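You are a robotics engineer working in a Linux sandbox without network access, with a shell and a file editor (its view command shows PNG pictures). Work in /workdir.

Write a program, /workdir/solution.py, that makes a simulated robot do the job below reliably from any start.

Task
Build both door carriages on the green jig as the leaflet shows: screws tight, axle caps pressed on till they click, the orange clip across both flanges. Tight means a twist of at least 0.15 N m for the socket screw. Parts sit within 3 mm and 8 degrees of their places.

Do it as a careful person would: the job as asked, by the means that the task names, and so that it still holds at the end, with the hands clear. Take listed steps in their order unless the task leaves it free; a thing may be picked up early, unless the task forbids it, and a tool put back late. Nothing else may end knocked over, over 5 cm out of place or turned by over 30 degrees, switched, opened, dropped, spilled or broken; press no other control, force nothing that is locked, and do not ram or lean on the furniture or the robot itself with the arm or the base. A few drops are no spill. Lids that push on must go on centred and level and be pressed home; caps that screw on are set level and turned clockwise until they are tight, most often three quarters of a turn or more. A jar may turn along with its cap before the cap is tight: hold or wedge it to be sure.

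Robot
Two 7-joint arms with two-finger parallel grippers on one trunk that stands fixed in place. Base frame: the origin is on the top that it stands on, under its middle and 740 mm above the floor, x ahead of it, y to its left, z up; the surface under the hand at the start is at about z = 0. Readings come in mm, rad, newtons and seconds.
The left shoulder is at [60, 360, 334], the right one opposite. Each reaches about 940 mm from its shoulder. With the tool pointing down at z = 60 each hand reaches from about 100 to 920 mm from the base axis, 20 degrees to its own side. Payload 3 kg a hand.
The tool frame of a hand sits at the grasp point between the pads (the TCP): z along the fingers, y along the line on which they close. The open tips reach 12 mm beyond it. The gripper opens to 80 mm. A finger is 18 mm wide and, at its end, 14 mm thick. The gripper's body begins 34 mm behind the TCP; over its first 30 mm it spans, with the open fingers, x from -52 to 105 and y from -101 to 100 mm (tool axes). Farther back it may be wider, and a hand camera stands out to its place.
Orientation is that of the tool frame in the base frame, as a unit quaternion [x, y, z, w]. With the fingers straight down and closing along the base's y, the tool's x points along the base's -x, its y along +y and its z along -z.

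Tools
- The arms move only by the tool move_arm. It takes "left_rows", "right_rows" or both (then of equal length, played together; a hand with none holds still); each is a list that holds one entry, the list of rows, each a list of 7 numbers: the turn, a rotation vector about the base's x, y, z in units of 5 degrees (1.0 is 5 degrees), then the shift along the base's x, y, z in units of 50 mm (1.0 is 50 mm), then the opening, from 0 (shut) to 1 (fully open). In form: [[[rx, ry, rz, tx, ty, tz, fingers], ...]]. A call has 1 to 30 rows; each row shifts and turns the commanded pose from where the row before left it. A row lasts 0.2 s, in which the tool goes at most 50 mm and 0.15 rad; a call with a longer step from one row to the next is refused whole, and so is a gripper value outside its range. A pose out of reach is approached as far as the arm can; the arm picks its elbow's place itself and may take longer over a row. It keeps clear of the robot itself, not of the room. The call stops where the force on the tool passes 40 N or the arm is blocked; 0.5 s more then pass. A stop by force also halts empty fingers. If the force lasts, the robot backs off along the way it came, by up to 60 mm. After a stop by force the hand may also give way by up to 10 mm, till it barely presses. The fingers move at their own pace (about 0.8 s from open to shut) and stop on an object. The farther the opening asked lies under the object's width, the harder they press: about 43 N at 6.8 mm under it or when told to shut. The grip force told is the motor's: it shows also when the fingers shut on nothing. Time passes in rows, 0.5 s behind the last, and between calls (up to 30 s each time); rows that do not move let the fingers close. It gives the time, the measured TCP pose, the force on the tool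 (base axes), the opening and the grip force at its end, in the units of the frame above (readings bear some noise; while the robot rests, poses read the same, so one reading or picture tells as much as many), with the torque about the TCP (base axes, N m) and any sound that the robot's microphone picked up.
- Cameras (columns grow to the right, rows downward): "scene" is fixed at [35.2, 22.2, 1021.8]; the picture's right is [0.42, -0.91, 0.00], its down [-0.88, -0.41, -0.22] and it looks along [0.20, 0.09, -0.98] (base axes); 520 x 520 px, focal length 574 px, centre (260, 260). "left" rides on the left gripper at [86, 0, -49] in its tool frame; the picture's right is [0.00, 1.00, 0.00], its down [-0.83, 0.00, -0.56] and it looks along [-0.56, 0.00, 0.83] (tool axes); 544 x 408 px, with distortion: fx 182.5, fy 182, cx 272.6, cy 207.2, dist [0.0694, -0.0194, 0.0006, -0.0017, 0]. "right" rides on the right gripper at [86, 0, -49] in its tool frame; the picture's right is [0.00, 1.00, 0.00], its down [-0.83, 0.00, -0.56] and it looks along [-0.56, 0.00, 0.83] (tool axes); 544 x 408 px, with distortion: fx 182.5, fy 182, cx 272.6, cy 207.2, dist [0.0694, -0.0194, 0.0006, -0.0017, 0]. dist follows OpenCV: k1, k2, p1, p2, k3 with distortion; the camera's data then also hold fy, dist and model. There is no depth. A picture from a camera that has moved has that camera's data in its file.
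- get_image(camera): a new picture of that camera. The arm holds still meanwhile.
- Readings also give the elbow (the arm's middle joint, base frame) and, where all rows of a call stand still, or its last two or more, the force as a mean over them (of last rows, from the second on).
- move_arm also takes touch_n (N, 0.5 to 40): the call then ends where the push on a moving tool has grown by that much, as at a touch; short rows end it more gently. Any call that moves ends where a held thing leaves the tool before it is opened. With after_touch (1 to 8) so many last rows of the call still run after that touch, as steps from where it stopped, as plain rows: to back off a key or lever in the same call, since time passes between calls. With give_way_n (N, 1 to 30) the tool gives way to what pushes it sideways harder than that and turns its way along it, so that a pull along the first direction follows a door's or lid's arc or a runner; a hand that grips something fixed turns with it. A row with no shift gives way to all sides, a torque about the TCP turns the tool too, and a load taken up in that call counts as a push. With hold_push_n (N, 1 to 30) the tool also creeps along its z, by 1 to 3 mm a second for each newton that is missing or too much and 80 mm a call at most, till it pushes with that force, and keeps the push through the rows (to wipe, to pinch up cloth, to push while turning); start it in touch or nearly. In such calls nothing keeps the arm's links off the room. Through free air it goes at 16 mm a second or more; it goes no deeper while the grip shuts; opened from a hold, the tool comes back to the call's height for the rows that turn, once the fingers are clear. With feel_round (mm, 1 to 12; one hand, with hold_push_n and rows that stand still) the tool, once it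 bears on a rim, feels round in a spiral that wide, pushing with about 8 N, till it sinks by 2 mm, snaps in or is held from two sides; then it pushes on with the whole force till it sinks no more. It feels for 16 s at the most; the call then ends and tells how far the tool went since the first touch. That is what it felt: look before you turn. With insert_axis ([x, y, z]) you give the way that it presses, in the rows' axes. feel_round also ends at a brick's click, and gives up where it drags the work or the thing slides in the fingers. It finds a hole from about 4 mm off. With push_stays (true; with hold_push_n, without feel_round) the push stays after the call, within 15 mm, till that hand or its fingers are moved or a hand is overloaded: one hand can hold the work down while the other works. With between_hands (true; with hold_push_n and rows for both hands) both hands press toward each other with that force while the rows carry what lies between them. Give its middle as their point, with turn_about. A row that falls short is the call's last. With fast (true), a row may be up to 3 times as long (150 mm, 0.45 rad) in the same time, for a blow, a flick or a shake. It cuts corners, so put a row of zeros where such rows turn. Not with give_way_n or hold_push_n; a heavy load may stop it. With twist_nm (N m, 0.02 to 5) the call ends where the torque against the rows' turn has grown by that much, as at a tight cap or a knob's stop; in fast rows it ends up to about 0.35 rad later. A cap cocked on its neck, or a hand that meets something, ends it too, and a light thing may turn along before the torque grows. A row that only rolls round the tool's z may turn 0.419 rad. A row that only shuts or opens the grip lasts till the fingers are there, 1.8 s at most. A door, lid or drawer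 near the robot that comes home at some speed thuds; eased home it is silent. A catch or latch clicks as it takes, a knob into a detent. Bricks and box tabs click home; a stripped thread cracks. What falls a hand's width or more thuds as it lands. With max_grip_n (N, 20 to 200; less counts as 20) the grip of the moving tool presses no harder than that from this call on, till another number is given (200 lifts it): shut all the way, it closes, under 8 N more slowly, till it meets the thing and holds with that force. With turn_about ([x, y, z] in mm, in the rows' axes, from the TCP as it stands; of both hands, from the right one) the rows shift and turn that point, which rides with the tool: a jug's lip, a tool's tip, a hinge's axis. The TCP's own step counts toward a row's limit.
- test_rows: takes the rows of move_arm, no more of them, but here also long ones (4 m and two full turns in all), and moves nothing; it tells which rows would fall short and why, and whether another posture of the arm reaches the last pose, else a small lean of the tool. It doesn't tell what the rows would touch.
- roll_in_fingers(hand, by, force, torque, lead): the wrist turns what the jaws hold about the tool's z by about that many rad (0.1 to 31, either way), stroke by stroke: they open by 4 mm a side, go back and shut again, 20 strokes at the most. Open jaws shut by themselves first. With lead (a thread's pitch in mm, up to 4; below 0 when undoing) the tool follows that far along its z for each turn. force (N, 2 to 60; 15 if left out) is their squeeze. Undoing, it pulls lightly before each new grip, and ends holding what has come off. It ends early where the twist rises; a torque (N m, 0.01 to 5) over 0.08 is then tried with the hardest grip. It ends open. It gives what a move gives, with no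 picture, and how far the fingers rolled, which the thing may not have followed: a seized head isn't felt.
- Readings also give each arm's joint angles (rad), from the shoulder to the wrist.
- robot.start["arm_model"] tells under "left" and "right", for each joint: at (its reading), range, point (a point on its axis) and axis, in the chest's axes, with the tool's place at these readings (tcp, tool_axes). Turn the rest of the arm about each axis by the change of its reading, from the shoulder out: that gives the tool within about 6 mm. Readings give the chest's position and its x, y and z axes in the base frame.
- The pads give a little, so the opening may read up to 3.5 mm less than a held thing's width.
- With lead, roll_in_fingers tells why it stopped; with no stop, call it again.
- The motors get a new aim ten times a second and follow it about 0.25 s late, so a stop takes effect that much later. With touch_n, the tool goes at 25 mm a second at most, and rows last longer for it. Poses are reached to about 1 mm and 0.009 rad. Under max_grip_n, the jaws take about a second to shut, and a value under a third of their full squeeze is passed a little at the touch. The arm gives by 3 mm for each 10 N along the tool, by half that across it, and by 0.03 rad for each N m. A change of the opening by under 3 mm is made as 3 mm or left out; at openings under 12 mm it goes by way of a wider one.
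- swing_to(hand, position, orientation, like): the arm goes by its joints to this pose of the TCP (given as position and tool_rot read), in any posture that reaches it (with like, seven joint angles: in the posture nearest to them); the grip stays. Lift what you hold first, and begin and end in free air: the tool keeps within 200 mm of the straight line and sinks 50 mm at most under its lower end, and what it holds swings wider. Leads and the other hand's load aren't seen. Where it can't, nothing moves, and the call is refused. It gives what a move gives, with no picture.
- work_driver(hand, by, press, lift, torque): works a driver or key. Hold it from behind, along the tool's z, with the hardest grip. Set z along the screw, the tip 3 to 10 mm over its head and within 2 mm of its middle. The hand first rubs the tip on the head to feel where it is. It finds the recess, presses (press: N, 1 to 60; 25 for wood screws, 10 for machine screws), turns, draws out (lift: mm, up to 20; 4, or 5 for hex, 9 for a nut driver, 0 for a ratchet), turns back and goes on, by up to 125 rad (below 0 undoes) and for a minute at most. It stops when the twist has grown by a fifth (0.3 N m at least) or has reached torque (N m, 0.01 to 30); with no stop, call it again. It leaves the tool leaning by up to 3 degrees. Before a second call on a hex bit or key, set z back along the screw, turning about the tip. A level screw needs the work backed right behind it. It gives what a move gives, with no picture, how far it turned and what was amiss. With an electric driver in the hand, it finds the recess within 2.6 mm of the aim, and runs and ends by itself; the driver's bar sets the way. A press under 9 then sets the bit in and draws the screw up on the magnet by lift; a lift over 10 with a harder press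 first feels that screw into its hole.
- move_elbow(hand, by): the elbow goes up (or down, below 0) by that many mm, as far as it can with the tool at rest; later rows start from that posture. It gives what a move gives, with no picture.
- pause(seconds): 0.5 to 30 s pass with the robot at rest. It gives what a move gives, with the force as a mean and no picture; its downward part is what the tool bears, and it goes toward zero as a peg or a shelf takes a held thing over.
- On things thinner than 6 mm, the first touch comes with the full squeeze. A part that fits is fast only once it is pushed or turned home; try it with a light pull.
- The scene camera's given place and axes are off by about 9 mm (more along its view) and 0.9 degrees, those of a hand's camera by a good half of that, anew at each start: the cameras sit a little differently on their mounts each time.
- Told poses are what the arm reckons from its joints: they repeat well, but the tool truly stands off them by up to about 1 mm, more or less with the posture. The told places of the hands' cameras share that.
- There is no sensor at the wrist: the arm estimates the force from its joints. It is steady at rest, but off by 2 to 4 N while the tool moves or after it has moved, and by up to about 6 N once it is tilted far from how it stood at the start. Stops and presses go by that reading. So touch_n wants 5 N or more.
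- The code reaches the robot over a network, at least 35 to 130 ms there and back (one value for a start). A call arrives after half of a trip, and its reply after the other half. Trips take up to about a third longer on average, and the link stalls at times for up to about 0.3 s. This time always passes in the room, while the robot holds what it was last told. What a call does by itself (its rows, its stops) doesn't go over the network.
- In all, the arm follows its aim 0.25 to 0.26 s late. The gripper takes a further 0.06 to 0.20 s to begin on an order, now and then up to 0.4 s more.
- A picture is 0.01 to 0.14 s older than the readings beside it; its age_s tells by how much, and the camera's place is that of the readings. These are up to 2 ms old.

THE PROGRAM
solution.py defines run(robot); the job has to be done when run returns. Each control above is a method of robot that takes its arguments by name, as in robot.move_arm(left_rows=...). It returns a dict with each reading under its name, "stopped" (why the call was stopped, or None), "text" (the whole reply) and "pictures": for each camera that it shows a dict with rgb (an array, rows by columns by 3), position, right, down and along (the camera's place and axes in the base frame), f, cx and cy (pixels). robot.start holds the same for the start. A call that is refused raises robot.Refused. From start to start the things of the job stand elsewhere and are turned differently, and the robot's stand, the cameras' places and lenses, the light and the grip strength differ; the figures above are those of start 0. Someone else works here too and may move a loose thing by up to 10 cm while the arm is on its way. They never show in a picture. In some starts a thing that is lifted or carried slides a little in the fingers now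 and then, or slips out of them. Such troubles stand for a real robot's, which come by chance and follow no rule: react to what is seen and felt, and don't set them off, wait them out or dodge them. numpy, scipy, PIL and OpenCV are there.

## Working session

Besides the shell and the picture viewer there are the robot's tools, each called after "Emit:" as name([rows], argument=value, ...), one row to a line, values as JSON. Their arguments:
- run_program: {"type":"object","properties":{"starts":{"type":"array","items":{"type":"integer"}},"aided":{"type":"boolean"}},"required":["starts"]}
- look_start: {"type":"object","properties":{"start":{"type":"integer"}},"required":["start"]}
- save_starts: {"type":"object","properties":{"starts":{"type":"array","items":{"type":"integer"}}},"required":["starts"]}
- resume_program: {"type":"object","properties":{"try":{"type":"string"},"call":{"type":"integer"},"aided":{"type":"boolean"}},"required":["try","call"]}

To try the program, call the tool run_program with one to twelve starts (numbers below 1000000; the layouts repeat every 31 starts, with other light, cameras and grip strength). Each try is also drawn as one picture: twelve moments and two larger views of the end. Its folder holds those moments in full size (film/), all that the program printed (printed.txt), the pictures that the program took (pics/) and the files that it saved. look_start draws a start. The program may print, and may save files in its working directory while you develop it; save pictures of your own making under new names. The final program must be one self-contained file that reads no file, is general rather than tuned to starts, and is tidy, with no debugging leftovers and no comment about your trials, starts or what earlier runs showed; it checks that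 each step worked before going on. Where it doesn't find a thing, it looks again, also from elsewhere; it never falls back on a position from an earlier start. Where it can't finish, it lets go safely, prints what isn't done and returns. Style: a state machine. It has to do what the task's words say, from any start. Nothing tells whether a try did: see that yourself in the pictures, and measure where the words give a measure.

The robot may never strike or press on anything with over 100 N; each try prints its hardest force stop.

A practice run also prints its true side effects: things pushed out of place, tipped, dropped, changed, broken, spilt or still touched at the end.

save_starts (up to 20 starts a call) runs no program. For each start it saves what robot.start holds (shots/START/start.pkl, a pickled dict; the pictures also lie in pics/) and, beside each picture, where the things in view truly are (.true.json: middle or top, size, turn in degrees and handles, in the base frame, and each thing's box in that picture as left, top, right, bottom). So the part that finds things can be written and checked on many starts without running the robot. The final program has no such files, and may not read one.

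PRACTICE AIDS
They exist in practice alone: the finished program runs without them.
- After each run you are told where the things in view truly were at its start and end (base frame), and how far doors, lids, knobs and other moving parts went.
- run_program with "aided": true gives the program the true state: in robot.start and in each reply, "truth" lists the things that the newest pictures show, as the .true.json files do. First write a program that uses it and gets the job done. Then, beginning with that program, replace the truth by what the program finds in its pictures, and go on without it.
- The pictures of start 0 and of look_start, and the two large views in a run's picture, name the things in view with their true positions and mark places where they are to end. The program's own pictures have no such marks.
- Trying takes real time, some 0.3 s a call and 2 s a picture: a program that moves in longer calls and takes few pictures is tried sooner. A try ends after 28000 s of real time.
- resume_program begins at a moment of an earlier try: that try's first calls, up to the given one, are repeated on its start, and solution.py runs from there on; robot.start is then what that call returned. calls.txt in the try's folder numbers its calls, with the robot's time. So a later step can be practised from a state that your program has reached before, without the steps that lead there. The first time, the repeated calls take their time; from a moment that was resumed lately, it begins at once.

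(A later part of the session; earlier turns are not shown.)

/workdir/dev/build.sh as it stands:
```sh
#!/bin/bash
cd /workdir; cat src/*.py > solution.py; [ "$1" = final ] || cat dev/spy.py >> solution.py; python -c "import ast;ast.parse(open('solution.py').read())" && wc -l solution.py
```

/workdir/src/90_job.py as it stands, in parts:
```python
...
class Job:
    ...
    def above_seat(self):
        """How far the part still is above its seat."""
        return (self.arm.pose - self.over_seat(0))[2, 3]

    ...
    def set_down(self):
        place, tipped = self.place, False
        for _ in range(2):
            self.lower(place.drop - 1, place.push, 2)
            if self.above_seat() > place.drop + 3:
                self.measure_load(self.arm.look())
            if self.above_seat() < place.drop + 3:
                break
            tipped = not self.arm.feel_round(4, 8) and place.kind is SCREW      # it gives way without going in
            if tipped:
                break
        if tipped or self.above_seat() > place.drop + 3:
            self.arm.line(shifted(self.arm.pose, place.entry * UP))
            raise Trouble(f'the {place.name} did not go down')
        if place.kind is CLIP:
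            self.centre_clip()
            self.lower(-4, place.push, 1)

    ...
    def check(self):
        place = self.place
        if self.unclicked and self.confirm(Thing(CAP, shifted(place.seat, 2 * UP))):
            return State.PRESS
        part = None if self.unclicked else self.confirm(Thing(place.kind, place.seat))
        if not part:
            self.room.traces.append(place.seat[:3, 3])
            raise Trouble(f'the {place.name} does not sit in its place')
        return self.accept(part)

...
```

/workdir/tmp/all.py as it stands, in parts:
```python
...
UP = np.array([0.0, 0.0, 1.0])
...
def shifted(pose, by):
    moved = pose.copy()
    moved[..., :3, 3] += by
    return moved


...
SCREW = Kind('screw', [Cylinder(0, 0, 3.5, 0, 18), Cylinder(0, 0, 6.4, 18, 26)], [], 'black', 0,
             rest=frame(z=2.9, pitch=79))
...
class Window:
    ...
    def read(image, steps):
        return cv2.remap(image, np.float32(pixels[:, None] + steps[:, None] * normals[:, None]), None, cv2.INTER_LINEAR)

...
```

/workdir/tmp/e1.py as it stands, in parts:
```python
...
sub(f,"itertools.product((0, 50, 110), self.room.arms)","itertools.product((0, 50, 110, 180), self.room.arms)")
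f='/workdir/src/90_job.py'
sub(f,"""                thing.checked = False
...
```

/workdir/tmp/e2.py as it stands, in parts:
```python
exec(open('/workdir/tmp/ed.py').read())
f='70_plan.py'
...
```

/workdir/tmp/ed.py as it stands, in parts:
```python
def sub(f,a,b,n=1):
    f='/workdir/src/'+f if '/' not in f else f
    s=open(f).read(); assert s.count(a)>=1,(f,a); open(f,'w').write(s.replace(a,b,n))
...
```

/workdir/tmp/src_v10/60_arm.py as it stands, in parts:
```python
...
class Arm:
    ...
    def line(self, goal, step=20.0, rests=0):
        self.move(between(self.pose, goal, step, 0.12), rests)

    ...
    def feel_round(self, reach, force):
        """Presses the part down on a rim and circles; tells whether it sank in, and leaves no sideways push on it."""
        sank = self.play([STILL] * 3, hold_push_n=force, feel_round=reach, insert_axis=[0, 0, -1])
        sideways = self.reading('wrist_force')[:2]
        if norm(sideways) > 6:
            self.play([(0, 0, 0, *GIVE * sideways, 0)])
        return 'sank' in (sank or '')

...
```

```bash
cd /workdir; cp tmp/src_v9/60_arm.py src/60_arm.py; cat > tmp/e.py <<'E'
exec(open('/workdir/tmp/ed.py').read())
sub('90_job.py','''        place, tipped = self.place, False
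''','''        place = self.place
''')
sub('90_job.py','''            tipped = not self.arm.feel_round(4, 8) and place.kind is SCREW      # it gives way without going in
            if tipped:
                break
        if tipped or self.above_seat() > place.drop + 3:
            self.arm.line(shifted(self.arm.pose, place.entry * UP))
''','''            self.arm.feel_round(4, 8)
        if self.above_seat() > place.drop + 3:
''')
E
python tmp/e.py; diff -r tmp/src_v9 src; grep -h "passed its limit" runs/06[013]*/log.txt | cut -c1-150; grep -h -B12 "passed its limit" runs/06[013]*/log.txt | grep "^==" | cut -c1-30 | sort | uniq -c; grep -h "did not go down" runs/0[456]*/log.txt | sort | uniq -c; dev/lg.sh 063_start335 320 345 | cut -c1-170
```

```text
diff -r tmp/src_v9/90_job.py src/90_job.py
407a408,411
>         if there and thing.kind is not CAP and thing not in self.room.fitted:   # it may rest on what is to hold it
>             raised = [Thing(thing.kind, shifted(thing.pose, height * UP)) for height in (4.5, 9)]
>             there = all(self.room.refit(other, view, play, rough).support < seen.support + 0.03 for other in raised)
>             there &= thing.kind is not SCREW or seen.outline > 0.24
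432a437,442
>     def disown(self, place):
>         """Takes it that a part has left its place and has to be looked for around there."""
>         self.room.fitted.remove(place.part)
>         self.room.traces.append(place.part.middle)
>         place.part = None
> 
459a470,471
>                 if not place.turned:
>                     self.disown(place)
494,496c506
<             self.room.fitted.remove(place.part)
<             self.room.traces.append(place.part.middle)
<             place.part = None
---
>             self.disown(place)
      #604 798.2 move_ l n=3 {'hold_push_n': 8, 'feel_round': 4} at [281.7, 116.4, 39.8] F[0.1, 1.2, 2.5] op 32.4  ['the left tool went since the firs
      #418 612.5 move_ l n=1  at [311.0, 155.4, 53.2] F[-0.5, 1.8, 1.7] op 10.6 T[-0.23, 0.0, 0.05] g31.5 ['stopped in row 1 (left hand): the force on
      #259 376.9 move_ r n=1  at [310.3, -44.4, 52.6] F[0.9, 0.2, 0.1] op 10.6 T[-0.14, -0.07, -0.12] g43.4 ['head pan, tilt: [-0.25, 1.131]', 'stoppe
      #456 648.6 move_ r n=1  at [310.6, 5.2, 52.7] F[-0.8, 1.4, 1.4] op 10.6 T[-0.11, 0.04, -0.09] g30.3 ['stopped in row 1 (right hand): the force o
      #247 364.1 move_ l n=1  at [260.9, 55.2, 52.8] F[-1.3, -1.4, -0.9] op 10.5 T[0.08, -0.17, 0.04] g42.2 ['stopped in row 1 (left hand): the force 
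      #398 563.0 move_ l n=1  at [261.1, -94.8, 53.1] F[-1.4, 1.0, -1.2] op 10.5 T[0.0, -0.05, 0.02] g41.8 ['stopped in row 1 (left hand): the force o
      #462 686.1 move_ l n=1  at [308.9, -194.6, 52.5] F[0.9, 1.6, 1.8] op 10.6 T[-0.05, 0.01, 0.06] g32.0 ['stopped in row 1 (left hand): the force o
      #455 668.3 move_ l n=1  at [311.2, -194.7, 52.8] F[-2.0, 3.0, 1.2] op 10.4 T[-0.16, 0.1, 0.0] g33.2 ['stopped in row 1 (left hand): the force on
      #696 993.6 move_ r n=3 {'hold_push_n': 25, 'feel_round': 4} at [331.4, -229.9, 49.8] F[2.3, -2.4, 2.2] op 14.9  ['the right tool went since the 
      #776 1064.8 move_ l n=1  at [332.4, -31.1, 47.6] F[0.1, -1.1, 2.1] op 22.8  ['stopped in row 1 (left hand): the force on the tool passed its lim
      #231 342.7 move_ r n=1  at [310.0, -46.1, 52.5] F[1.4, -0.9, 1.5] op 10.6 T[0.13, 0.08, -0.12] g32.1 ['stopped in row 1 (right hand): the force 
      2 == FIT cap on the right axle o
      1 == FIT wheel on the right axle
      2   !! TROUBLE the left bracket did not go down
      1   !! TROUBLE the screw in the right bracket did not go down
 #320 439.5 r n=1  at [311.4,-44.9,52.1] F[1.5,1.9,-0.7] op 10.5 T[-0.39,0.09,08] g33.2 
 #321 440.4 r n=4 {'twist_nm': 0.2} at [311.8,-44.9,52.1] F[1.3,2.6,-0.4] op 10.6 T[-0.21,07,0.02] g32.8 [' TWIST
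 #322 441.3 r n=1  at [311.8,-45.1,52] F[0.5,1.3,-0.6] op 18.8 T[09,05,09] g0.0 
 #323 442.1 r n=1  at [311.7,-44.9,52.1] F[0.2,0.6,-0.9] op 18.8 T[-0.16,-0.13,03] g0.1 
 #324 443.1 r n=1  at [311.6,-44.8,52] F[-0.3,2,-1] op 10.5 T[-0.1,08,-0.13] g32.7 
 #325 444.0 r n=4 {'twist_nm': 0.2} at [311.9,-44.8,52] F[1,2.1,-1.2] op 10.6 T[-0.2,-0.19,0.17] g33.3 [' TWIST
 #326 445.4 r n=1  at [311.9,-44.8,52] F[0.2,0.9,-1.1] op 18.8 T[-0.18,-0.12,01] g0.1 
 #327 446.6 r n=3  at [311.6,-45.1,87] F[0.7,0.3,-1.7] op 18.8 T[0.1,0.15,04] g0.0 
 #328 look r [63]
 refit screw ['STEADY'] moved [0.1,0,-0.1] turn [0,0,0] sup 0.48 out 0.35 fill 0.37 -> [311,-44.4,34.9] -89.7 TRUE d=[-1,-0.6,-3.9] yaw=5.0 tilt=0
 refit screw ['STEADY'] moved [-0.1,0,0.1] turn [0,0,0] sup 0.43 out 0.34 fill 0.07 -> [310.9,-44.5,31.1] -89.7 TRUE d=[-0.9,-0.5,-0.1] yaw=5.0 tilt=0
 !! TROUBLE the screw in the left bracket jams
== RECOVER screw in the left bracket #328
 #329 448.3 r n=5  at [311.3,-45.6,137.2] F[0.9,1.2,-2.3] op 18.8  
== CHOOSE screw in the left bracket #329
== TIGHTEN screw in the left bracket #329
 #330 454.5 r n=28  at [310.3,-43.9,90.3] F[1,-0.1,-0.4] op 18.8 T[04,0.15,01] g0.1 
 #331 455.7 r n=3  at [310.9,-45.3,87.9] F[0.4,0.4,-0.3] op 18.8 T[0.06,0.11,0.01] g0.1 
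 #332 457.6 r n=7  at [310.7,-45.3,66.4] F[0.9,0.1,0] op 18.8 T[02,0.03,0.02] g0.0 
 #333 458.6 r n=2  at [311.8,-44.7,66.4] F[-0.3,0,-0.5] op 18.8 T[03,-0.15,0.02] g0.1 
 #334 459.5 r n=2  at [311.8,-44.7,66.4] F[-0.5,0.1,-0.4] op 18.8 T[05,-0.17,0] g0.0 
 #335 460.9 r n=4 {'touch_n': 9} at [311.2,-45.9,52.8] F[0.1,-0.5,0.3] op 18.8 T[0.03,0.14,0.1] g0.1 
 #336 462.0 r n=1  at [311.2,-45.3,52.7] F[-1.2,4.1,-0.6] op 10.5 T[03,0.05,-0.11] g33.4 
 #337 462.9 r n=4 {'twist_nm': 0.2} at [311.2,-45.4,52.7] F[2.3,1.8,-1.2] op 10.6 T[0,0.16,0.14] g33.1 [' TWIST
 #338 464.3 r n=1  at [311.2,-45.4,52.6] F[1.2,-0.1,-1.1] op 18.6 T[0.01,0.18,0.02] g0.1 
 #339 465.1 r n=1  at [311.3,-45.5,52.6] F[1.1,0.7,-0.4] op 18.6 T[0.03,0.13,0] g0.1 
 #340 466.2 r n=1  at [311.2,-45.3,52.6] F[0.7,1.7,-0.4] op 10.5 T[0.02,0.04,0.06] g33.0 
 #341 467.1 r n=4 {'twist_nm': 0.2} at [311.2,-45.3,52.5] F[1,-0.8,-0.3] op 10.6 T[0.11,0.04,0.07] g32.7 [' TWIST
 #342 468.1 r n=1  at [311.2,-45.4,52.5] F[0.3,-1.6,-0.3] op 18.6 T[0.15,0.07,04] g0.0 
 #343 468.8 r n=1  at [311.3,-45.4,52.5] F[1.5,0,-1.1] op 18.6 T[02,0.24,05] g0.0 
 #344 469.8 r n=1  at [311.1,-45.2,52.4] F[0.5,0.7,-0.6] op 10.5 T[-0.1,0.25,04] g32.9 
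 #345 470.6 r n=4 {'twist_nm': 0.2} at [311.4,-45.2,52.4] F[1,0.5,-0.5] op 10.6 T[-0.13,04,0.09] g33.3 [' TWIST
```

```bash
cd /workdir; dev/build.sh final; cp solution.py tmp/final_v11.py; rm -rf tmp/src_v11; cp -r src tmp/src_v11; python -m py_compile solution.py; wc solution.py; grep -n -i "print(\|open(\|pickle\|truth\|import " solution.py; grep -n -i -E "(#|\"\"\").*(trial|earlier|run [0-9]|start [0-9]|layout|debug|todo)" solution.py
```

```text
2510 solution.py
  2510  16300 132616 solution.py
7:import itertools
8:from collections import Counter
9:from contextlib import contextmanager, suppress
10:from dataclasses import dataclass, replace
11:from enum import Enum, auto
12:from functools import cached_property
14:import cv2
15:import numpy as np
16:from scipy.ndimage import binary_fill_holes, maximum_filter1d
17:from scipy.optimize import least_squares
18:from scipy.spatial.transform import Rotation
2495:        print(f'Not done: {", ".join(undone)} ({self.trouble}).' if undone else 'Both carriages are built.')
```

Emit:
run_program(starts=[400,401,402,403,404,405,406,407,408,409,410,411])

```text
start 400: the program ran to its end; ended at 942 s after 699 calls; force stops 0; side effects: none; picture: runs/064_start400/film.png
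truly, at the start (base frame, mm): roller bracket middle [151.0, 196.0, 13.0], turned 69.0 degrees; anti-jump block middle [165.0, -149.0, 11.0], turned -38.0 degrees; door wheel middle [147.0, 65.0, 6.0], turned 142.0 degrees; door wheel middle [432.0, 375.0, 6.0], turned 42.0 degrees; roller bracket middle [488.0, 238.0, 13.0], turned 47.0 degrees; anti-jump block middle [242.0, -393.0, 11.0], turned -161.0 degrees; door wheel middle [253.0, 397.0, 6.0], turned -16.0 degrees; door wheel middle [443.0, 104.0, 6.0], turned -28.0 degrees; pair clip middle [469.0, -116.0, 9.0], turned 87.0 degrees; axle cap middle [454.0, -215.0, 6.0], turned 48.0 degrees; socket screw middle [312.0, -550.0, 5.0], turned -131.0 degrees; axle cap middle [384.0, -235.0, 6.0], turned 153.0 degrees; leaflet middle [634.0, -86.0, 133.0], turned -86.0 degrees; hex key middle [477.0, -505.0, 54.0], turned -65.0 degrees; screw holder middle [456.0, -459.0, 16.0], turned -65.0 degrees
truly, at the end (base frame, mm): roller bracket middle [317.0, -145.0, 31.0], turned -90.0 degrees; anti-jump block middle [323.0, 5.0, 33.0], turned -90.0 degrees; door wheel middle [331.0, -32.0, 30.0], turned 66.0 degrees; door wheel middle [333.0, -108.0, 30.0], turned -47.0 degrees; roller bracket middle [316.0, 5.0, 31.0], turned -90.0 degrees; anti-jump block middle [324.0, -145.0, 33.0], turned -90.0 degrees; door wheel middle [332.0, -182.0, 30.0], turned -86.0 degrees; door wheel middle [332.0, 42.0, 30.0], turned -149.0 degrees; pair clip middle [285.0, -70.0, 42.0], turned 91.0 degrees; socket screw middle [310.0, 5.0, 31.0], turned -3.0 degrees; axle cap middle [332.0, -182.0, 43.0], turned 72.0 degrees; axle cap middle [332.0, -108.0, 43.0], turned 67.0 degrees; socket screw middle [310.0, -145.0,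 31.0], turned -4.0 degrees; axle cap middle [332.0, -32.0, 43.0], turned -104.0 degrees; axle cap middle [332.0, 42.0, 43.0], turned 18.0 degrees; hex key middle [477.0, -505.0, 54.0], turned -65.0 degrees
Both carriages are built.

start 401: the program ran to its end; ended at 881 s after 661 calls; force stops 0; side effects: none; picture: runs/064_start401/film.png
truly, at the start (base frame, mm): anti-jump block middle [396.0, -140.0, 11.0], turned 102.0 degrees; door wheel middle [444.0, 227.0, 6.0], turned 19.0 degrees; door wheel middle [267.0, 408.0, 6.0], turned 153.0 degrees; roller bracket middle [368.0, 416.0, 13.0], turned 56.0 degrees; anti-jump block middle [536.0, -284.0, 11.0], turned -155.0 degrees; door wheel middle [430.0, 67.0, 6.0], turned 48.0 degrees; door wheel middle [480.0, 549.0, 6.0], turned 8.0 degrees; pair clip middle [205.0, -79.0, 9.0], turned 61.0 degrees; socket screw middle [424.0, -88.0, 5.0], turned -97.0 degrees; axle cap middle [259.0, -162.0, 6.0], turned -164.0 degrees; axle cap middle [288.0, -361.0, 6.0], turned -97.0 degrees; socket screw middle [502.0, -202.0, 5.0], turned -149.0 degrees; axle cap middle [442.0, -7.0, 6.0], turned -55.0 degrees; axle cap middle [452.0, -74.0, 6.0], turned 33.0 degrees; hex key middle [403.0, -377.0, 54.0], turned -84.0 degrees; leaflet middle [629.0, 152.0, 133.0], turned -85.0 degrees
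truly, at the end (base frame, mm): roller bracket middle [316.0, 5.0, 31.0], turned -90.0 degrees; anti-jump block middle [324.0, 155.0, 33.0], turned -90.0 degrees; door wheel middle [332.0, 117.0, 30.0], turned 49.0 degrees; door wheel middle [332.0, -32.0, 30.0], turned 47.0 degrees; roller bracket middle [317.0, 155.0, 31.0], turned -90.0 degrees; anti-jump block middle [324.0, 5.0, 33.0], turned -89.0 degrees; door wheel middle [332.0, 191.0, 30.0], turned -12.0 degrees; door wheel middle [332.0, 42.0, 30.0], turned -112.0 degrees; pair clip middle [285.0, 79.0, 42.0], turned 90.0 degrees; socket screw middle [310.0, 5.0, 31.0], turned -156.0 degrees; axle cap middle [332.0, 42.0, 43.0], turned -134.0 degrees; axle cap middle [332.0, -32.0, 43.0], turned -86.0 degrees; socket screw middle [310.0, 155.0, 31.0], turned -35.0 degrees; axle cap middle [332.0, 192.0, 43.0], turned -83.0 degrees; axle cap middle [332.0, 118.0, 43.0], turned 48.0 degrees; hex key middle [403.0, -377.0, 54.0], turned -84.0 degrees
Both carriages are built.

start 402: the program ran to its end; ended at 919 s after 681 calls; force stops 0; side effects: none; picture: runs/064_start402/film.png
truly, at the start (base frame, mm): roller bracket middle [151.0, 130.0, 13.0], turned 165.0 degrees; anti-jump block middle [428.0, 68.0, 11.0], turned -35.0 degrees; door wheel middle [453.0, 432.0, 6.0], turned -85.0 degrees; door wheel middle [422.0, 252.0, 6.0], turned 87.0 degrees; roller bracket middle [295.0, 361.0, 13.0], turned 29.0 degrees; anti-jump block middle [153.0, -64.0, 11.0], turned -130.0 degrees; door wheel middle [353.0, 523.0, 6.0], turned 99.0 degrees; door wheel middle [222.0, 577.0, 6.0], turned 2.0 degrees; pair clip middle [345.0, -140.0, 9.0], turned -163.0 degrees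; socket screw middle [458.0, -221.0, 5.0], turned -31.0 degrees; axle cap middle [408.0, 130.0, 6.0], turned -94.0 degrees; axle cap middle [455.0, -88.0, 6.0], turned -137.0 degrees; socket screw middle [478.0, -349.0, 5.0], turned -86.0 degrees; axle cap middle [220.0, -33.0, 6.0], turned 89.0 degrees; axle cap middle [246.0, -100.0, 6.0], turned 47.0 degrees; leaflet middle [645.0, 119.0, 133.0], turned -89.0 degrees
truly, at the end (base frame, mm): roller bracket middle [317.0, 155.0, 31.0], turned -90.0 degrees; anti-jump block middle [324.0, 155.0, 33.0], turned -90.0 degrees; door wheel middle [332.0, 118.0, 30.0], turned -130.0 degrees; door wheel middle [332.0, 192.0, 30.0], turned 116.0 degrees; roller bracket middle [316.0, 5.0, 31.0], turned -90.0 degrees; anti-jump block middle [324.0, 6.0, 33.0], turned -90.0 degrees; door wheel middle [332.0, 43.0, 30.0], turned 23.0 degrees; door wheel middle [332.0, -31.0, 30.0], turned 13.0 degrees; pair clip middle [285.0, 80.0, 42.0], turned -90.0 degrees; socket screw middle [310.0, 5.0, 31.0], turned -4.0 degrees; axle cap middle [332.0, 118.0, 43.0], turned -21.0 degrees; axle cap middle [332.0, 192.0, 43.0], turned -153.0 degrees; socket screw middle [310.0, 155.0, 31.0], turned -35.0 degrees; axle cap middle [332.0, -32.0, 43.0], turned 179.0 degrees; axle cap middle [332.0, 42.0, 43.0], turned 48.0 degrees; hex key middle [361.0, -329.0, 54.0], turned -111.0 degrees
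Both carriages are built.

start 403: the program ran to its end; ended at 1017 s after 727 calls; force stops 0; side effects: none; picture: runs/064_start403/film.png
truly, at the start (base frame, mm): roller bracket middle [404.0, 149.0, 13.0], turned 7.0 degrees; anti-jump block middle [440.0, 8.0, 11.0], turned -119.0 degrees; door wheel middle [114.0, 156.0, 6.0], turned 113.0 degrees; roller bracket middle [484.0, 411.0, 13.0], turned -24.0 degrees; anti-jump block middle [259.0, -195.0, 11.0], turned 147.0 degrees; door wheel middle [323.0, 513.0, 6.0], turned -16.0 degrees; door wheel middle [185.0, 267.0, 6.0], turned 18.0 degrees; pair clip middle [112.0, -17.0, 9.0], turned 62.0 degrees; socket screw middle [398.0, -57.0, 5.0], turned -107.0 degrees; axle cap middle [18.0, -170.0, 6.0], turned -62.0 degrees; axle cap middle [89.0, -105.0, 6.0], turned 14.0 degrees; socket screw middle [336.0, -25.0, 5.0], turned -139.0 degrees; axle cap middle [351.0, -168.0, 6.0], turned 144.0 degrees; axle cap middle [356.0, -90.0, 6.0], turned -47.0 degrees; leaflet middle [601.0, 89.0, 133.0], turned -90.0 degrees; leaflet middle [881.0, 80.0, 133.0], turned 90.0 degrees
truly, at the end (base frame, mm): roller bracket middle [267.0, 154.0, 31.0], turned -90.0 degrees; anti-jump block middle [274.0, 154.0, 33.0], turned -90.0 degrees; door wheel middle [282.0, 42.0, 30.0], turned 40.0 degrees; door wheel middle [282.0, 191.0, 30.0], turned 54.0 degrees; roller bracket middle [266.0, 5.0, 31.0], turned -90.0 degrees; anti-jump block middle [274.0, 5.0, 33.0], turned -90.0 degrees; door wheel middle [282.0, 118.0, 30.0], turned -137.0 degrees; door wheel middle [282.0, -32.0, 30.0], turned 26.0 degrees; pair clip middle [235.0, 81.0, 42.0], turned -90.0 degrees; socket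 screw middle [260.0, 155.0, 31.0], turned -36.0 degrees; axle cap middle [282.0, -31.0, 43.0], turned -48.0 degrees; axle cap middle [282.0, 43.0, 43.0], turned -61.0 degrees; socket screw middle [260.0, 5.0, 31.0], turned -36.0 degrees; axle cap middle [282.0, 191.0, 43.0], turned 174.0 degrees; axle cap middle [282.0, 117.0, 43.0], turned -32.0 degrees; screw holder middle [290.0, -337.0, 16.0], turned -109.0 degrees
Both carriages are built.

start 404: the program ran to its end; ended at 1054 s after 724 calls; force stops 0; side effects: none; picture: runs/064_start404/film.png
truly, at the start (base frame, mm): roller bracket middle [132.0, 63.0, 13.0], turned -21.0 degrees; anti-jump block middle [220.0, -495.0, 11.0], turned -79.0 degrees; door wheel middle [258.0, 81.0, 6.0], turned -119.0 degrees; door wheel middle [372.0, 73.0, 6.0], turned -142.0 degrees; roller bracket middle [444.0, -85.0, 13.0], turned -129.0 degrees; anti-jump block middle [270.0, -358.0, 11.0], turned -4.0 degrees; door wheel middle [494.0, 172.0, 6.0], turned 83.0 degrees; door wheel middle [463.0, 430.0, 6.0], turned 15.0 degrees; pair clip middle [140.0, -171.0, 9.0], turned 23.0 degrees; socket screw middle [145.0, -163.0, 22.0], turned 146.0 degrees; axle cap middle [447.0, -272.0, 6.0], turned 112.0 degrees; axle cap middle [221.0, -289.0, 6.0], turned -40.0 degrees; socket screw middle [491.0, -210.0, 6.0], turned -14.0 degrees; axle cap middle [416.0, -208.0, 6.0], turned 98.0 degrees; axle cap middle [550.0, -401.0, 6.0], turned 174.0 degrees; leaflet middle [638.0, -69.0, 133.0], turned -93.0 degrees
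truly, at the end (base frame, mm): roller bracket middle [316.0, -195.0, 31.0], turned -90.0 degrees; anti-jump block middle [323.0, -195.0, 33.0], turned -90.0 degrees; door wheel middle [332.0, -158.0, 30.0], turned -135.0 degrees; door wheel middle [332.0, -8.0, 30.0], turned 112.0 degrees; roller bracket middle [317.0, -45.0, 31.0], turned -90.0 degrees; anti-jump block middle [324.0, -45.0, 33.0], turned -90.0 degrees; door wheel middle [332.0, -82.0, 30.0], turned 39.0 degrees; door wheel middle [332.0, -232.0, 30.0], turned -61.0 degrees; pair clip middle [286.0, -120.0, 42.0], turned 90.0 degrees; socket screw middle [310.0, -195.0, 31.0], turned 141.0 degrees; axle cap middle [332.0, -82.0, 43.0], turned 143.0 degrees; axle cap middle [332.0, -232.0, 43.0], turned -108.0 degrees; socket screw middle [310.0, -45.0, 31.0], turned -4.0 degrees; axle cap middle [332.0, -8.0, 43.0], turned 158.0 degrees; axle cap middle [332.0, -158.0, 43.0], turned -96.0 degrees; hex key middle [324.0, -535.0, 54.0], turned -89.0 degrees
Both carriages are built.

start 405: the program ran to its end; ended at 1051 s after 759 calls; force stops 0; side effects: none; picture: runs/064_start405/film.png
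truly, at the start (base frame, mm): roller bracket middle [363.0, 513.0, 13.0], turned -34.0 degrees; anti-jump block middle [227.0, 121.0, 11.0], turned -23.0 degrees; door wheel middle [201.0, 191.0, 6.0], turned -92.0 degrees; door wheel middle [235.0, 496.0, 6.0], turned -63.0 degrees; roller bracket middle [490.0, 376.0, 13.0], turned -79.0 degrees; anti-jump block middle [575.0, -232.0, 11.0], turned -45.0 degrees; door wheel middle [439.0, 252.0, 6.0], turned 44.0 degrees; door wheel middle [228.0, 593.0, 6.0], turned 23.0 degrees; pair clip middle [363.0, -119.0, 9.0], turned 11.0 degrees; axle cap middle [183.0, -275.0, 6.0], turned 77.0 degrees; axle cap middle [424.0, -2.0, 6.0], turned -58.0 degrees; axle cap middle [137.0, -134.0, 6.0], turned 159.0 degrees; leaflet middle [614.0, 49.0, 133.0], turned -92.0 degrees; leaflet middle [931.0, 80.0, 133.0], turned 90.0 degrees
truly, at the end (base frame, mm): roller bracket middle [317.0, 5.0, 31.0], turned -89.0 degrees; anti-jump block middle [323.0, 155.0, 33.0], turned -90.0 degrees; door wheel middle [332.0, 191.0, 30.0], turned -33.0 degrees; door wheel middle [332.0, -32.0, 30.0], turned -178.0 degrees; roller bracket middle [316.0, 155.0, 31.0], turned -90.0 degrees; anti-jump block middle [324.0, 5.0, 33.0], turned -90.0 degrees; door wheel middle [332.0, 118.0, 30.0], turned 76.0 degrees; door wheel middle [332.0, 43.0, 30.0], turned -128.0 degrees; pair clip middle [285.0, 81.0, 42.0], turned 90.0 degrees; socket screw middle [310.0, 5.0, 31.0], turned -5.0 degrees; axle cap middle [332.0, 118.0, 43.0], turned 37.0 degrees; axle cap middle [332.0, -32.0, 43.0], turned -4.0 degrees; socket screw middle [310.0, 155.0, 31.0], turned 25.0 degrees; axle cap middle [332.0, 192.0, 43.0], turned -105.0 degrees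; axle cap middle [332.0, 42.0, 43.0], turned 172.0 degrees; hex key middle [416.0, -379.0, 54.0], turned -72.0 degrees
Both carriages are built.

start 406: the program ran to its end; ended at 986 s after 719 calls; force stops 1, the hardest at 40 N; side effects: none; picture: runs/064_start406/film.png
truly, at the start (base frame, mm): roller bracket middle [271.0, 306.0, 13.0], turned -5.0 degrees; anti-jump block middle [128.0, -44.0, 11.0], turned -135.0 degrees; door wheel middle [437.0, 91.0, 6.0], turned 32.0 degrees; roller bracket middle [446.0, 278.0, 13.0], turned -46.0 degrees; anti-jump block middle [415.0, -464.0, 11.0], turned -36.0 degrees; door wheel middle [334.0, 188.0, 6.0], turned -24.0 degrees; pair clip middle [426.0, -161.0, 9.0], turned -160.0 degrees; socket screw middle [438.0, -309.0, 5.0], turned -40.0 degrees; axle cap middle [339.0, -271.0, 6.0], turned -40.0 degrees; axle cap middle [156.0, -106.0, 6.0], turned 70.0 degrees; socket screw middle [392.0, -286.0, 5.0], turned -60.0 degrees; axle cap middle [174.0, -451.0, 6.0], turned -117.0 degrees; axle cap middle [372.0, -222.0, 6.0], turned -171.0 degrees; leaflet middle [600.0, -51.0, 133.0], turned -91.0 degrees; leaflet middle [881.0, -20.0, 133.0], turned 90.0 degrees
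truly, at the end (base frame, mm): roller bracket middle [267.0, -95.0, 31.0], turned -90.0 degrees; anti-jump block middle [274.0, -96.0, 33.0], turned -90.0 degrees; door wheel middle [283.0, -58.0, 30.0], turned -146.0 degrees; door wheel middle [282.0, 17.0, 30.0], turned 93.0 degrees; roller bracket middle [267.0, 55.0, 31.0], turned -90.0 degrees; anti-jump block middle [274.0, 55.0, 33.0], turned -89.0 degrees; door wheel middle [282.0, 92.0, 30.0], turned 6.0 degrees; door wheel middle [282.0, -132.0, 30.0], turned -14.0 degrees; pair clip middle [236.0, -21.0, 42.0], turned 90.0 degrees; socket screw middle [260.0, -95.0, 31.0], turned -38.0 degrees; axle cap middle [282.0, 18.0, 43.0], turned -23.0 degrees; axle cap middle [282.0, -58.0, 43.0], turned 11.0 degrees; socket screw middle [260.0, 55.0, 31.0], turned -40.0 degrees; axle cap middle [282.0, -132.0, 43.0], turned -67.0 degrees; axle cap middle [282.0, 92.0, 43.0], turned 174.0 degrees; hex key middle [333.0, -472.0, 54.0], turned -94.0 degrees
Both carriages are built.

start 407: the program ran to its end; ended at 874 s after 641 calls; force stops 0; side effects: none; picture: runs/064_start407/film.png
truly, at the start (base frame, mm): roller bracket middle [435.0, 501.0, 13.0], turned -108.0 degrees; anti-jump block middle [369.0, -321.0, 11.0], turned 136.0 degrees; door wheel middle [313.0, 556.0, 6.0], turned -153.0 degrees; door wheel middle [143.0, 260.0, 6.0], turned 4.0 degrees; roller bracket middle [321.0, 376.0, 13.0], turned -108.0 degrees; anti-jump block middle [449.0, 99.0, 11.0], turned -10.0 degrees; door wheel middle [414.0, 225.0, 6.0], turned -171.0 degrees; door wheel middle [498.0, 328.0, 6.0], turned -114.0 degrees; pair clip middle [390.0, -213.0, 9.0], turned 120.0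 degrees; socket screw middle [211.0, -270.0, 5.0], turned -112.0 degrees; axle cap middle [500.0, 48.0, 6.0], turned -179.0 degrees; axle cap middle [171.0, -159.0, 6.0], turned 67.0 degrees; socket screw middle [272.0, -393.0, 5.0], turned -45.0 degrees; axle cap middle [284.0, -314.0, 6.0], turned 73.0 degrees; axle cap middle [180.0, -7.0, 6.0], turned 16.0 degrees; leaflet middle [643.0, 86.0, 133.0], turned -92.0 degrees
truly, at the end (base frame, mm): roller bracket middle [317.0, 155.0, 31.0], turned -90.0 degrees; anti-jump block middle [324.0, 5.0, 33.0], turned -89.0 degrees; door wheel middle [332.0, 118.0, 30.0], turned 72.0 degrees; door wheel middle [332.0, -32.0, 30.0], turned -5.0 degrees; roller bracket middle [317.0, 5.0, 31.0], turned -90.0 degrees; anti-jump block middle [324.0, 155.0, 33.0], turned -90.0 degrees; door wheel middle [332.0, 192.0, 30.0], turned 99.0 degrees; door wheel middle [332.0, 42.0, 30.0], turned -159.0 degrees; pair clip middle [286.0, 78.0, 42.0], turned 90.0 degrees; socket screw middle [310.0, 5.0, 31.0], turned -36.0 degrees; axle cap middle [332.0, 118.0, 43.0], turned -104.0 degrees; axle cap middle [332.0, 42.0, 43.0], turned 52.0 degrees; socket screw middle [310.0, 155.0, 31.0], turned -6.0 degrees; axle cap middle [332.0, -32.0, 43.0], turned 73.0 degrees; axle cap middle [332.0, 192.0, 43.0], turned -27.0 degrees
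Both carriages are built.

start 408: the program ran to its end; ended at 1027 s after 762 calls; force stops 0; side effects: none; picture: runs/064_start408/film.png
truly, at the start (base frame, mm): roller bracket middle [488.0, 327.0, 13.0], turned -96.0 degrees; anti-jump block middle [479.0, -226.0, 11.0], turned 127.0 degrees; door wheel middle [179.0, 177.0, 6.0], turned 69.0 degrees; door wheel middle [516.0, 437.0, 6.0], turned -33.0 degrees; roller bracket middle [241.0, 344.0, 13.0], turned 43.0 degrees; anti-jump block middle [151.0, -155.0, 11.0], turned -94.0 degrees; door wheel middle [313.0, 237.0, 6.0], turned 135.0 degrees; door wheel middle [439.0, 162.0, 6.0], turned -28.0 degrees; pair clip middle [453.0, 10.0, 9.0], turned -17.0 degrees; socket screw middle [178.0, -108.0, 5.0], turned -71.0 degrees; axle cap middle [272.0, -229.0, 6.0], turned -74.0 degrees; axle cap middle [123.0, -228.0, 6.0], turned 164.0 degrees; socket screw middle [238.0, -301.0, 6.0], turned 146.0 degrees; axle cap middle [151.0, -35.0, 6.0], turned 149.0 degrees; axle cap middle [185.0, -375.0, 6.0], turned -7.0 degrees; leaflet middle [623.0, 29.0, 133.0], turned -93.0 degrees
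truly, at the end (base frame, mm): roller bracket middle [317.0, 105.0, 31.0], turned -90.0 degrees; anti-jump block middle [323.0, -45.0, 33.0], turned -90.0 degrees; door wheel middle [333.0, -82.0, 30.0], turned 84.0 degrees; door wheel middle [332.0, 68.0, 30.0], turned 10.0 degrees; roller bracket middle [317.0, -45.0, 31.0], turned -90.0 degrees; anti-jump block middle [324.0, 105.0, 33.0], turned -90.0 degrees; door wheel middle [332.0, -8.0, 30.0], turned 159.0 degrees; door wheel middle [332.0, 142.0, 30.0], turned 45.0 degrees; pair clip middle [285.0, 30.0, 42.0], turned -90.0 degrees; socket screw middle [310.0, 105.0, 31.0], turned -43.0 degrees; axle cap middle [332.0, -8.0, 43.0], turned -89.0 degrees; axle cap middle [332.0, -82.0, 43.0], turned -161.0 degrees; socket screw middle [310.0, -45.0, 31.0], turned -38.0 degrees; axle cap middle [332.0, 68.0, 43.0], turned 75.0 degrees; axle cap middle [332.0, 142.0, 43.0], turned 130.0 degrees
Both carriages are built.

start 409: the program ran to its end; ended at 989 s after 719 calls; force stops 0; side effects: none; picture: runs/064_start409/film.png
truly, at the start (base frame, mm): roller bracket middle [172.0, 183.0, 13.0], turned 119.0 degrees; anti-jump block middle [439.0, 176.0, 11.0], turned -99.0 degrees; door wheel middle [494.0, 413.0, 6.0], turned 77.0 degrees; door wheel middle [294.0, 385.0, 6.0], turned 66.0 degrees; roller bracket middle [210.0, 602.0, 13.0], turned -169.0 degrees; anti-jump block middle [425.0, 18.0, 11.0], turned -130.0 degrees; door wheel middle [465.0, 285.0, 6.0], turned -113.0 degrees; door wheel middle [339.0, 642.0, 6.0], turned -175.0 degrees; pair clip middle [230.0, -139.0, 9.0], turned -19.0 degrees; axle cap middle [355.0, -64.0, 6.0], turned 64.0 degrees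; socket screw middle [494.0, -103.0, 5.0], turned -122.0 degrees; axle cap middle [171.0, -33.0, 6.0], turned 48.0 degrees; axle cap middle [267.0, -251.0, 6.0], turned 65.0 degrees; hex key middle [414.0, -253.0, 54.0], turned -77.0 degrees; screw holder middle [403.0, -205.0, 16.0], turned -77.0 degrees; leaflet middle [641.0, 115.0, 133.0], turned -92.0 degrees
truly, at the end (base frame, mm): roller bracket middle [316.0, 255.0, 31.0], turned -90.0 degrees; anti-jump block middle [324.0, 105.0, 33.0], turned -91.0 degrees; door wheel middle [332.0, 142.0, 30.0], turned 165.0 degrees; door wheel middle [332.0, 67.0, 30.0], turned -29.0 degrees; roller bracket middle [316.0, 104.0, 31.0], turned -91.0 degrees; anti-jump block middle [324.0, 254.0, 33.0], turned -90.0 degrees; door wheel middle [332.0, 292.0, 30.0], turned 127.0 degrees; door wheel middle [332.0, 218.0, 30.0], turned 49.0 degrees; pair clip middle [285.0, 180.0, 42.0], turned 90.0 degrees; socket screw middle [310.0, 255.0, 31.0], turned -6.0 degrees; axle cap middle [332.0, 67.0, 43.0], turned 72.0 degrees; axle cap middle [332.0, 292.0, 43.0], turned 108.0 degrees; socket screw middle [310.0, 105.0, 31.0], turned -6.0 degrees; axle cap middle [332.0, 218.0, 43.0], turned 107.0 degrees; axle cap middle [332.0, 141.0, 43.0], turned 109.0 degrees
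Both carriages are built.

start 410: the program ran to its end; ended at 1061 s after 756 calls; force stops 0; side effects: none; picture: runs/064_start410/film.png
truly, at the start (base frame, mm): roller bracket middle [197.0, 526.0, 13.0], turned -16.0 degrees; anti-jump block middle [467.0, 133.0, 11.0], turned -99.0 degrees; door wheel middle [129.0, 170.0, 6.0], turned 27.0 degrees; door wheel middle [224.0, 250.0, 6.0], turned 170.0 degrees; roller bracket middle [507.0, 527.0, 13.0], turned -51.0 degrees; anti-jump block middle [152.0, -58.0, 11.0], turned -135.0 degrees; door wheel middle [466.0, 678.0, 6.0], turned -111.0 degrees; door wheel middle [318.0, 681.0, 6.0], turned -79.0 degrees; pair clip middle [448.0, 14.0, 9.0], turned 58.0 degrees; socket screw middle [273.0, -233.0, 5.0], turned -115.0 degrees; axle cap middle [214.0, -272.0, 6.0], turned 62.0 degrees; axle cap middle [372.0, -73.0, 6.0], turned 139.0 degrees; socket screw middle [278.0, -317.0, 5.0], turned 135.0 degrees; leaflet middle [647.0, 161.0, 133.0], turned -91.0 degrees; hex key middle [424.0, -248.0, 54.0], turned -81.0 degrees
truly, at the end (base frame, mm): roller bracket middle [316.0, 105.0, 31.0], turned -90.0 degrees; anti-jump block middle [323.0, 255.0, 33.0], turned -89.0 degrees; door wheel middle [332.0, 291.0, 30.0], turned 32.0 degrees; door wheel middle [332.0, 218.0, 30.0], turned 96.0 degrees; roller bracket middle [317.0, 255.0, 31.0], turned -90.0 degrees; anti-jump block middle [324.0, 106.0, 33.0], turned -89.0 degrees; door wheel middle [332.0, 69.0, 30.0], turned 160.0 degrees; door wheel middle [332.0, 143.0, 30.0], turned 147.0 degrees; pair clip middle [285.0, 179.0, 42.0], turned 90.0 degrees; socket screw middle [310.0, 255.0, 31.0], turned -30.0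 degrees; axle cap middle [332.0, 69.0, 43.0], turned 93.0 degrees; axle cap middle [332.0, 143.0, 43.0], turned 3.0 degrees; socket screw middle [310.0, 105.0, 31.0], turned 1.0 degrees; axle cap middle [332.0, 292.0, 43.0], turned 68.0 degrees; axle cap middle [332.0, 218.0, 43.0], turned 104.0 degrees
Both carriages are built.

start 411: the program ran to its end; ended at 951 s after 665 calls; force stops 0; side effects: none; picture: runs/064_start411/film.png
truly, at the start (base frame, mm): roller bracket middle [216.0, 293.0, 13.0], turned -22.0 degrees; door wheel middle [288.0, 460.0, 6.0], turned -156.0 degrees; door wheel middle [376.0, 512.0, 6.0], turned -146.0 degrees; roller bracket middle [387.0, 316.0, 13.0], turned -176.0 degrees; anti-jump block middle [223.0, 54.0, 11.0], turned 55.0 degrees; door wheel middle [505.0, 123.0, 6.0], turned 131.0 degrees; door wheel middle [299.0, 526.0, 6.0], turned -170.0 degrees; pair clip middle [415.0, 126.0, 9.0], turned 93.0 degrees; socket screw middle [460.0, -111.0, 5.0], turned 29.0 degrees; axle cap middle [444.0, -52.0, 6.0], turned -82.0 degrees; socket screw middle [296.0, 95.0, 24.0], turned 110.0 degrees; leaflet middle [652.0, 94.0, 133.0], turned -91.0 degrees; hex key middle [488.0, -277.0, 54.0], turned -90.0 degrees; screw holder middle [488.0, -227.0, 16.0], turned -90.0 degrees; leaflet middle [931.0, 80.0, 133.0], turned 90.0 degrees
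truly, at the end (base frame, mm): roller bracket middle [316.0, 5.0, 31.0], turned -90.0 degrees; anti-jump block middle [324.0, 155.0, 33.0], turned -90.0 degrees; door wheel middle [332.0, -32.0, 30.0], turned -169.0 degrees; door wheel middle [332.0, 192.0, 30.0], turned -136.0 degrees; roller bracket middle [317.0, 155.0, 31.0], turned -90.0 degrees; anti-jump block middle [323.0, 6.0, 33.0], turned -90.0 degrees; door wheel middle [332.0, 119.0, 30.0], turned 57.0 degrees; door wheel middle [332.0, 42.0, 30.0], turned 101.0 degrees; pair clip middle [285.0, 80.0, 42.0], turned 89.0 degrees; socket screw middle [310.0, 155.0, 31.0], turned -4.0 degrees; axle cap middle [332.0, 42.0, 43.0], turned -36.0 degrees; axle cap middle [332.0, 192.0, 43.0], turned -111.0 degrees; socket screw middle [310.0, 5.0, 31.0], turned -35.0 degrees; axle cap middle [332.0, 118.0, 43.0], turned 86.0 degrees; axle cap middle [332.0, -32.0, 43.0], turned -91.0 degrees
Both carriages are built.
```

```bash
cd /workdir; ls runs/064_start400; head -c 900 runs/064_start400/calls.txt; echo; cat tmp/ends.py; for d in runs/064_*; do echo $d $(grep -c -i "left the\|slip\|leaves" $d/calls.txt) $(grep -c -i "thud" $d/calls.txt) $(grep -c -i "limit" $d/calls.txt) $(grep -c -i "blocked" $d/calls.txt) $(grep -c -i "snap\|click" $d/calls.txt); done; python tmp/ends.py runs/064_*
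```

```text
calls.txt
film
film.png
pics
printed.txt
solution.py
1 1.4 s move_arm
2 3.2 s move_arm
3 6.7 s move_arm
4 8.2 s swing_to
5 11.4 s move_arm
6 11.5 s get_image
7 13.3 s move_arm
8 13.4 s get_image
9 15.4 s move_arm
10 15.4 s get_image
11 17.2 s move_arm
12 17.3 s get_image
13 20.1 s move_arm
14 20.2 s get_image
15 22.6 s move_arm
16 22.7 s get_image
17 28.3 s move_arm
18 28.4 s get_image
19 32.2 s move_arm
20 32.3 s get_image
21 34.9 s move_arm
22 36.7 s swing_to
23 36.8 s get_image
24 39.0 s move_arm
25 39.1 s get_image
26 45.0 s move_arm
27 47.0 s swing_to
28 48.6 s move_arm
29 50.2 s move_arm
30 50.3 s get_image
31 52.1 s move_arm
32 52.2 s get_image
33 54.2 s move_arm
34 54.2 s get_image
35 56.1 s move_arm
36 56.1 s get_image
37 59.0 s move_arm
38 59.0 s get_image
39 61.5 s move_arm
40 61.5 s get_image
41 67.2 s move_arm
42 67.2 s get_image
43 71.5 s move_arm
44 71.5 s get_image
45 73.5 s move_arm
46 75.9 s swing_to
47 77.2 s move_arm
48
import sys,glob,cv2,numpy as np
ims=[]
for d in sys.argv[1:]:
    f=sorted(glob.glob(d+'/film/*.png'))[-1]; im=cv2.imread(f); hsv=cv2.cvtColor(im,cv2.COLOR_BGR2HSV)
    m=((hsv[...,0]>45)&(hsv[...,0]<95)&(hsv[...,1]>60)&(hsv[...,2]>30)).astype(np.uint8); m=cv2.morphologyEx(m,cv2.MORPH_CLOSE,np.ones((9,9)))
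    o=((hsv[...,0]>100)&(hsv[...,0]<125)&(hsv[...,1]>110)&(hsv[...,2]>70)).astype(np.uint8)
    n,l,st,c=cv2.connectedComponentsWithStats(m); k=1+np.argmax([st[i,4]*(1+5*(cv2.dilate((l==i).astype(np.uint8),np.ones((15,15)))&o).any()) for i in range(1,n)])
    x,y=st[k,0]+st[k,2]/2,st[k,1]+st[k,3]/2; z=2.2
    t=cv2.warpAffine(im,np.array([[z,0,210-x*z],[0,z,150-y*z]]),(420,300),flags=cv2.INTER_CUBIC); cv2.putText(t,d.split('/')[-1],(4,16),0,0.5,(0,255,255),1); ims.append(t)
while len(ims)%3: ims.append(0*ims[0])
cv2.imwrite('/workdir/tmp/a.png',np.vstack([np.hstack(ims[i:i+3]) for i in range(0,len(ims),3)]))
runs/064_start400 0 0 0 0 0
runs/064_start401 0 0 0 0 0
runs/064_start402 0 0 0 0 0
runs/064_start403 0 0 0 0 0
runs/064_start404 0 0 0 0 0
runs/064_start405 0 0 0 0 0
runs/064_start406 0 0 0 0 0
runs/064_start407 0 0 0 0 0
runs/064_start408 0 0 0 0 0
runs/064_start409 0 0 0 0 0
runs/064_start410 0 0 0 0 0
runs/064_start411 0 0 0 0 0
```

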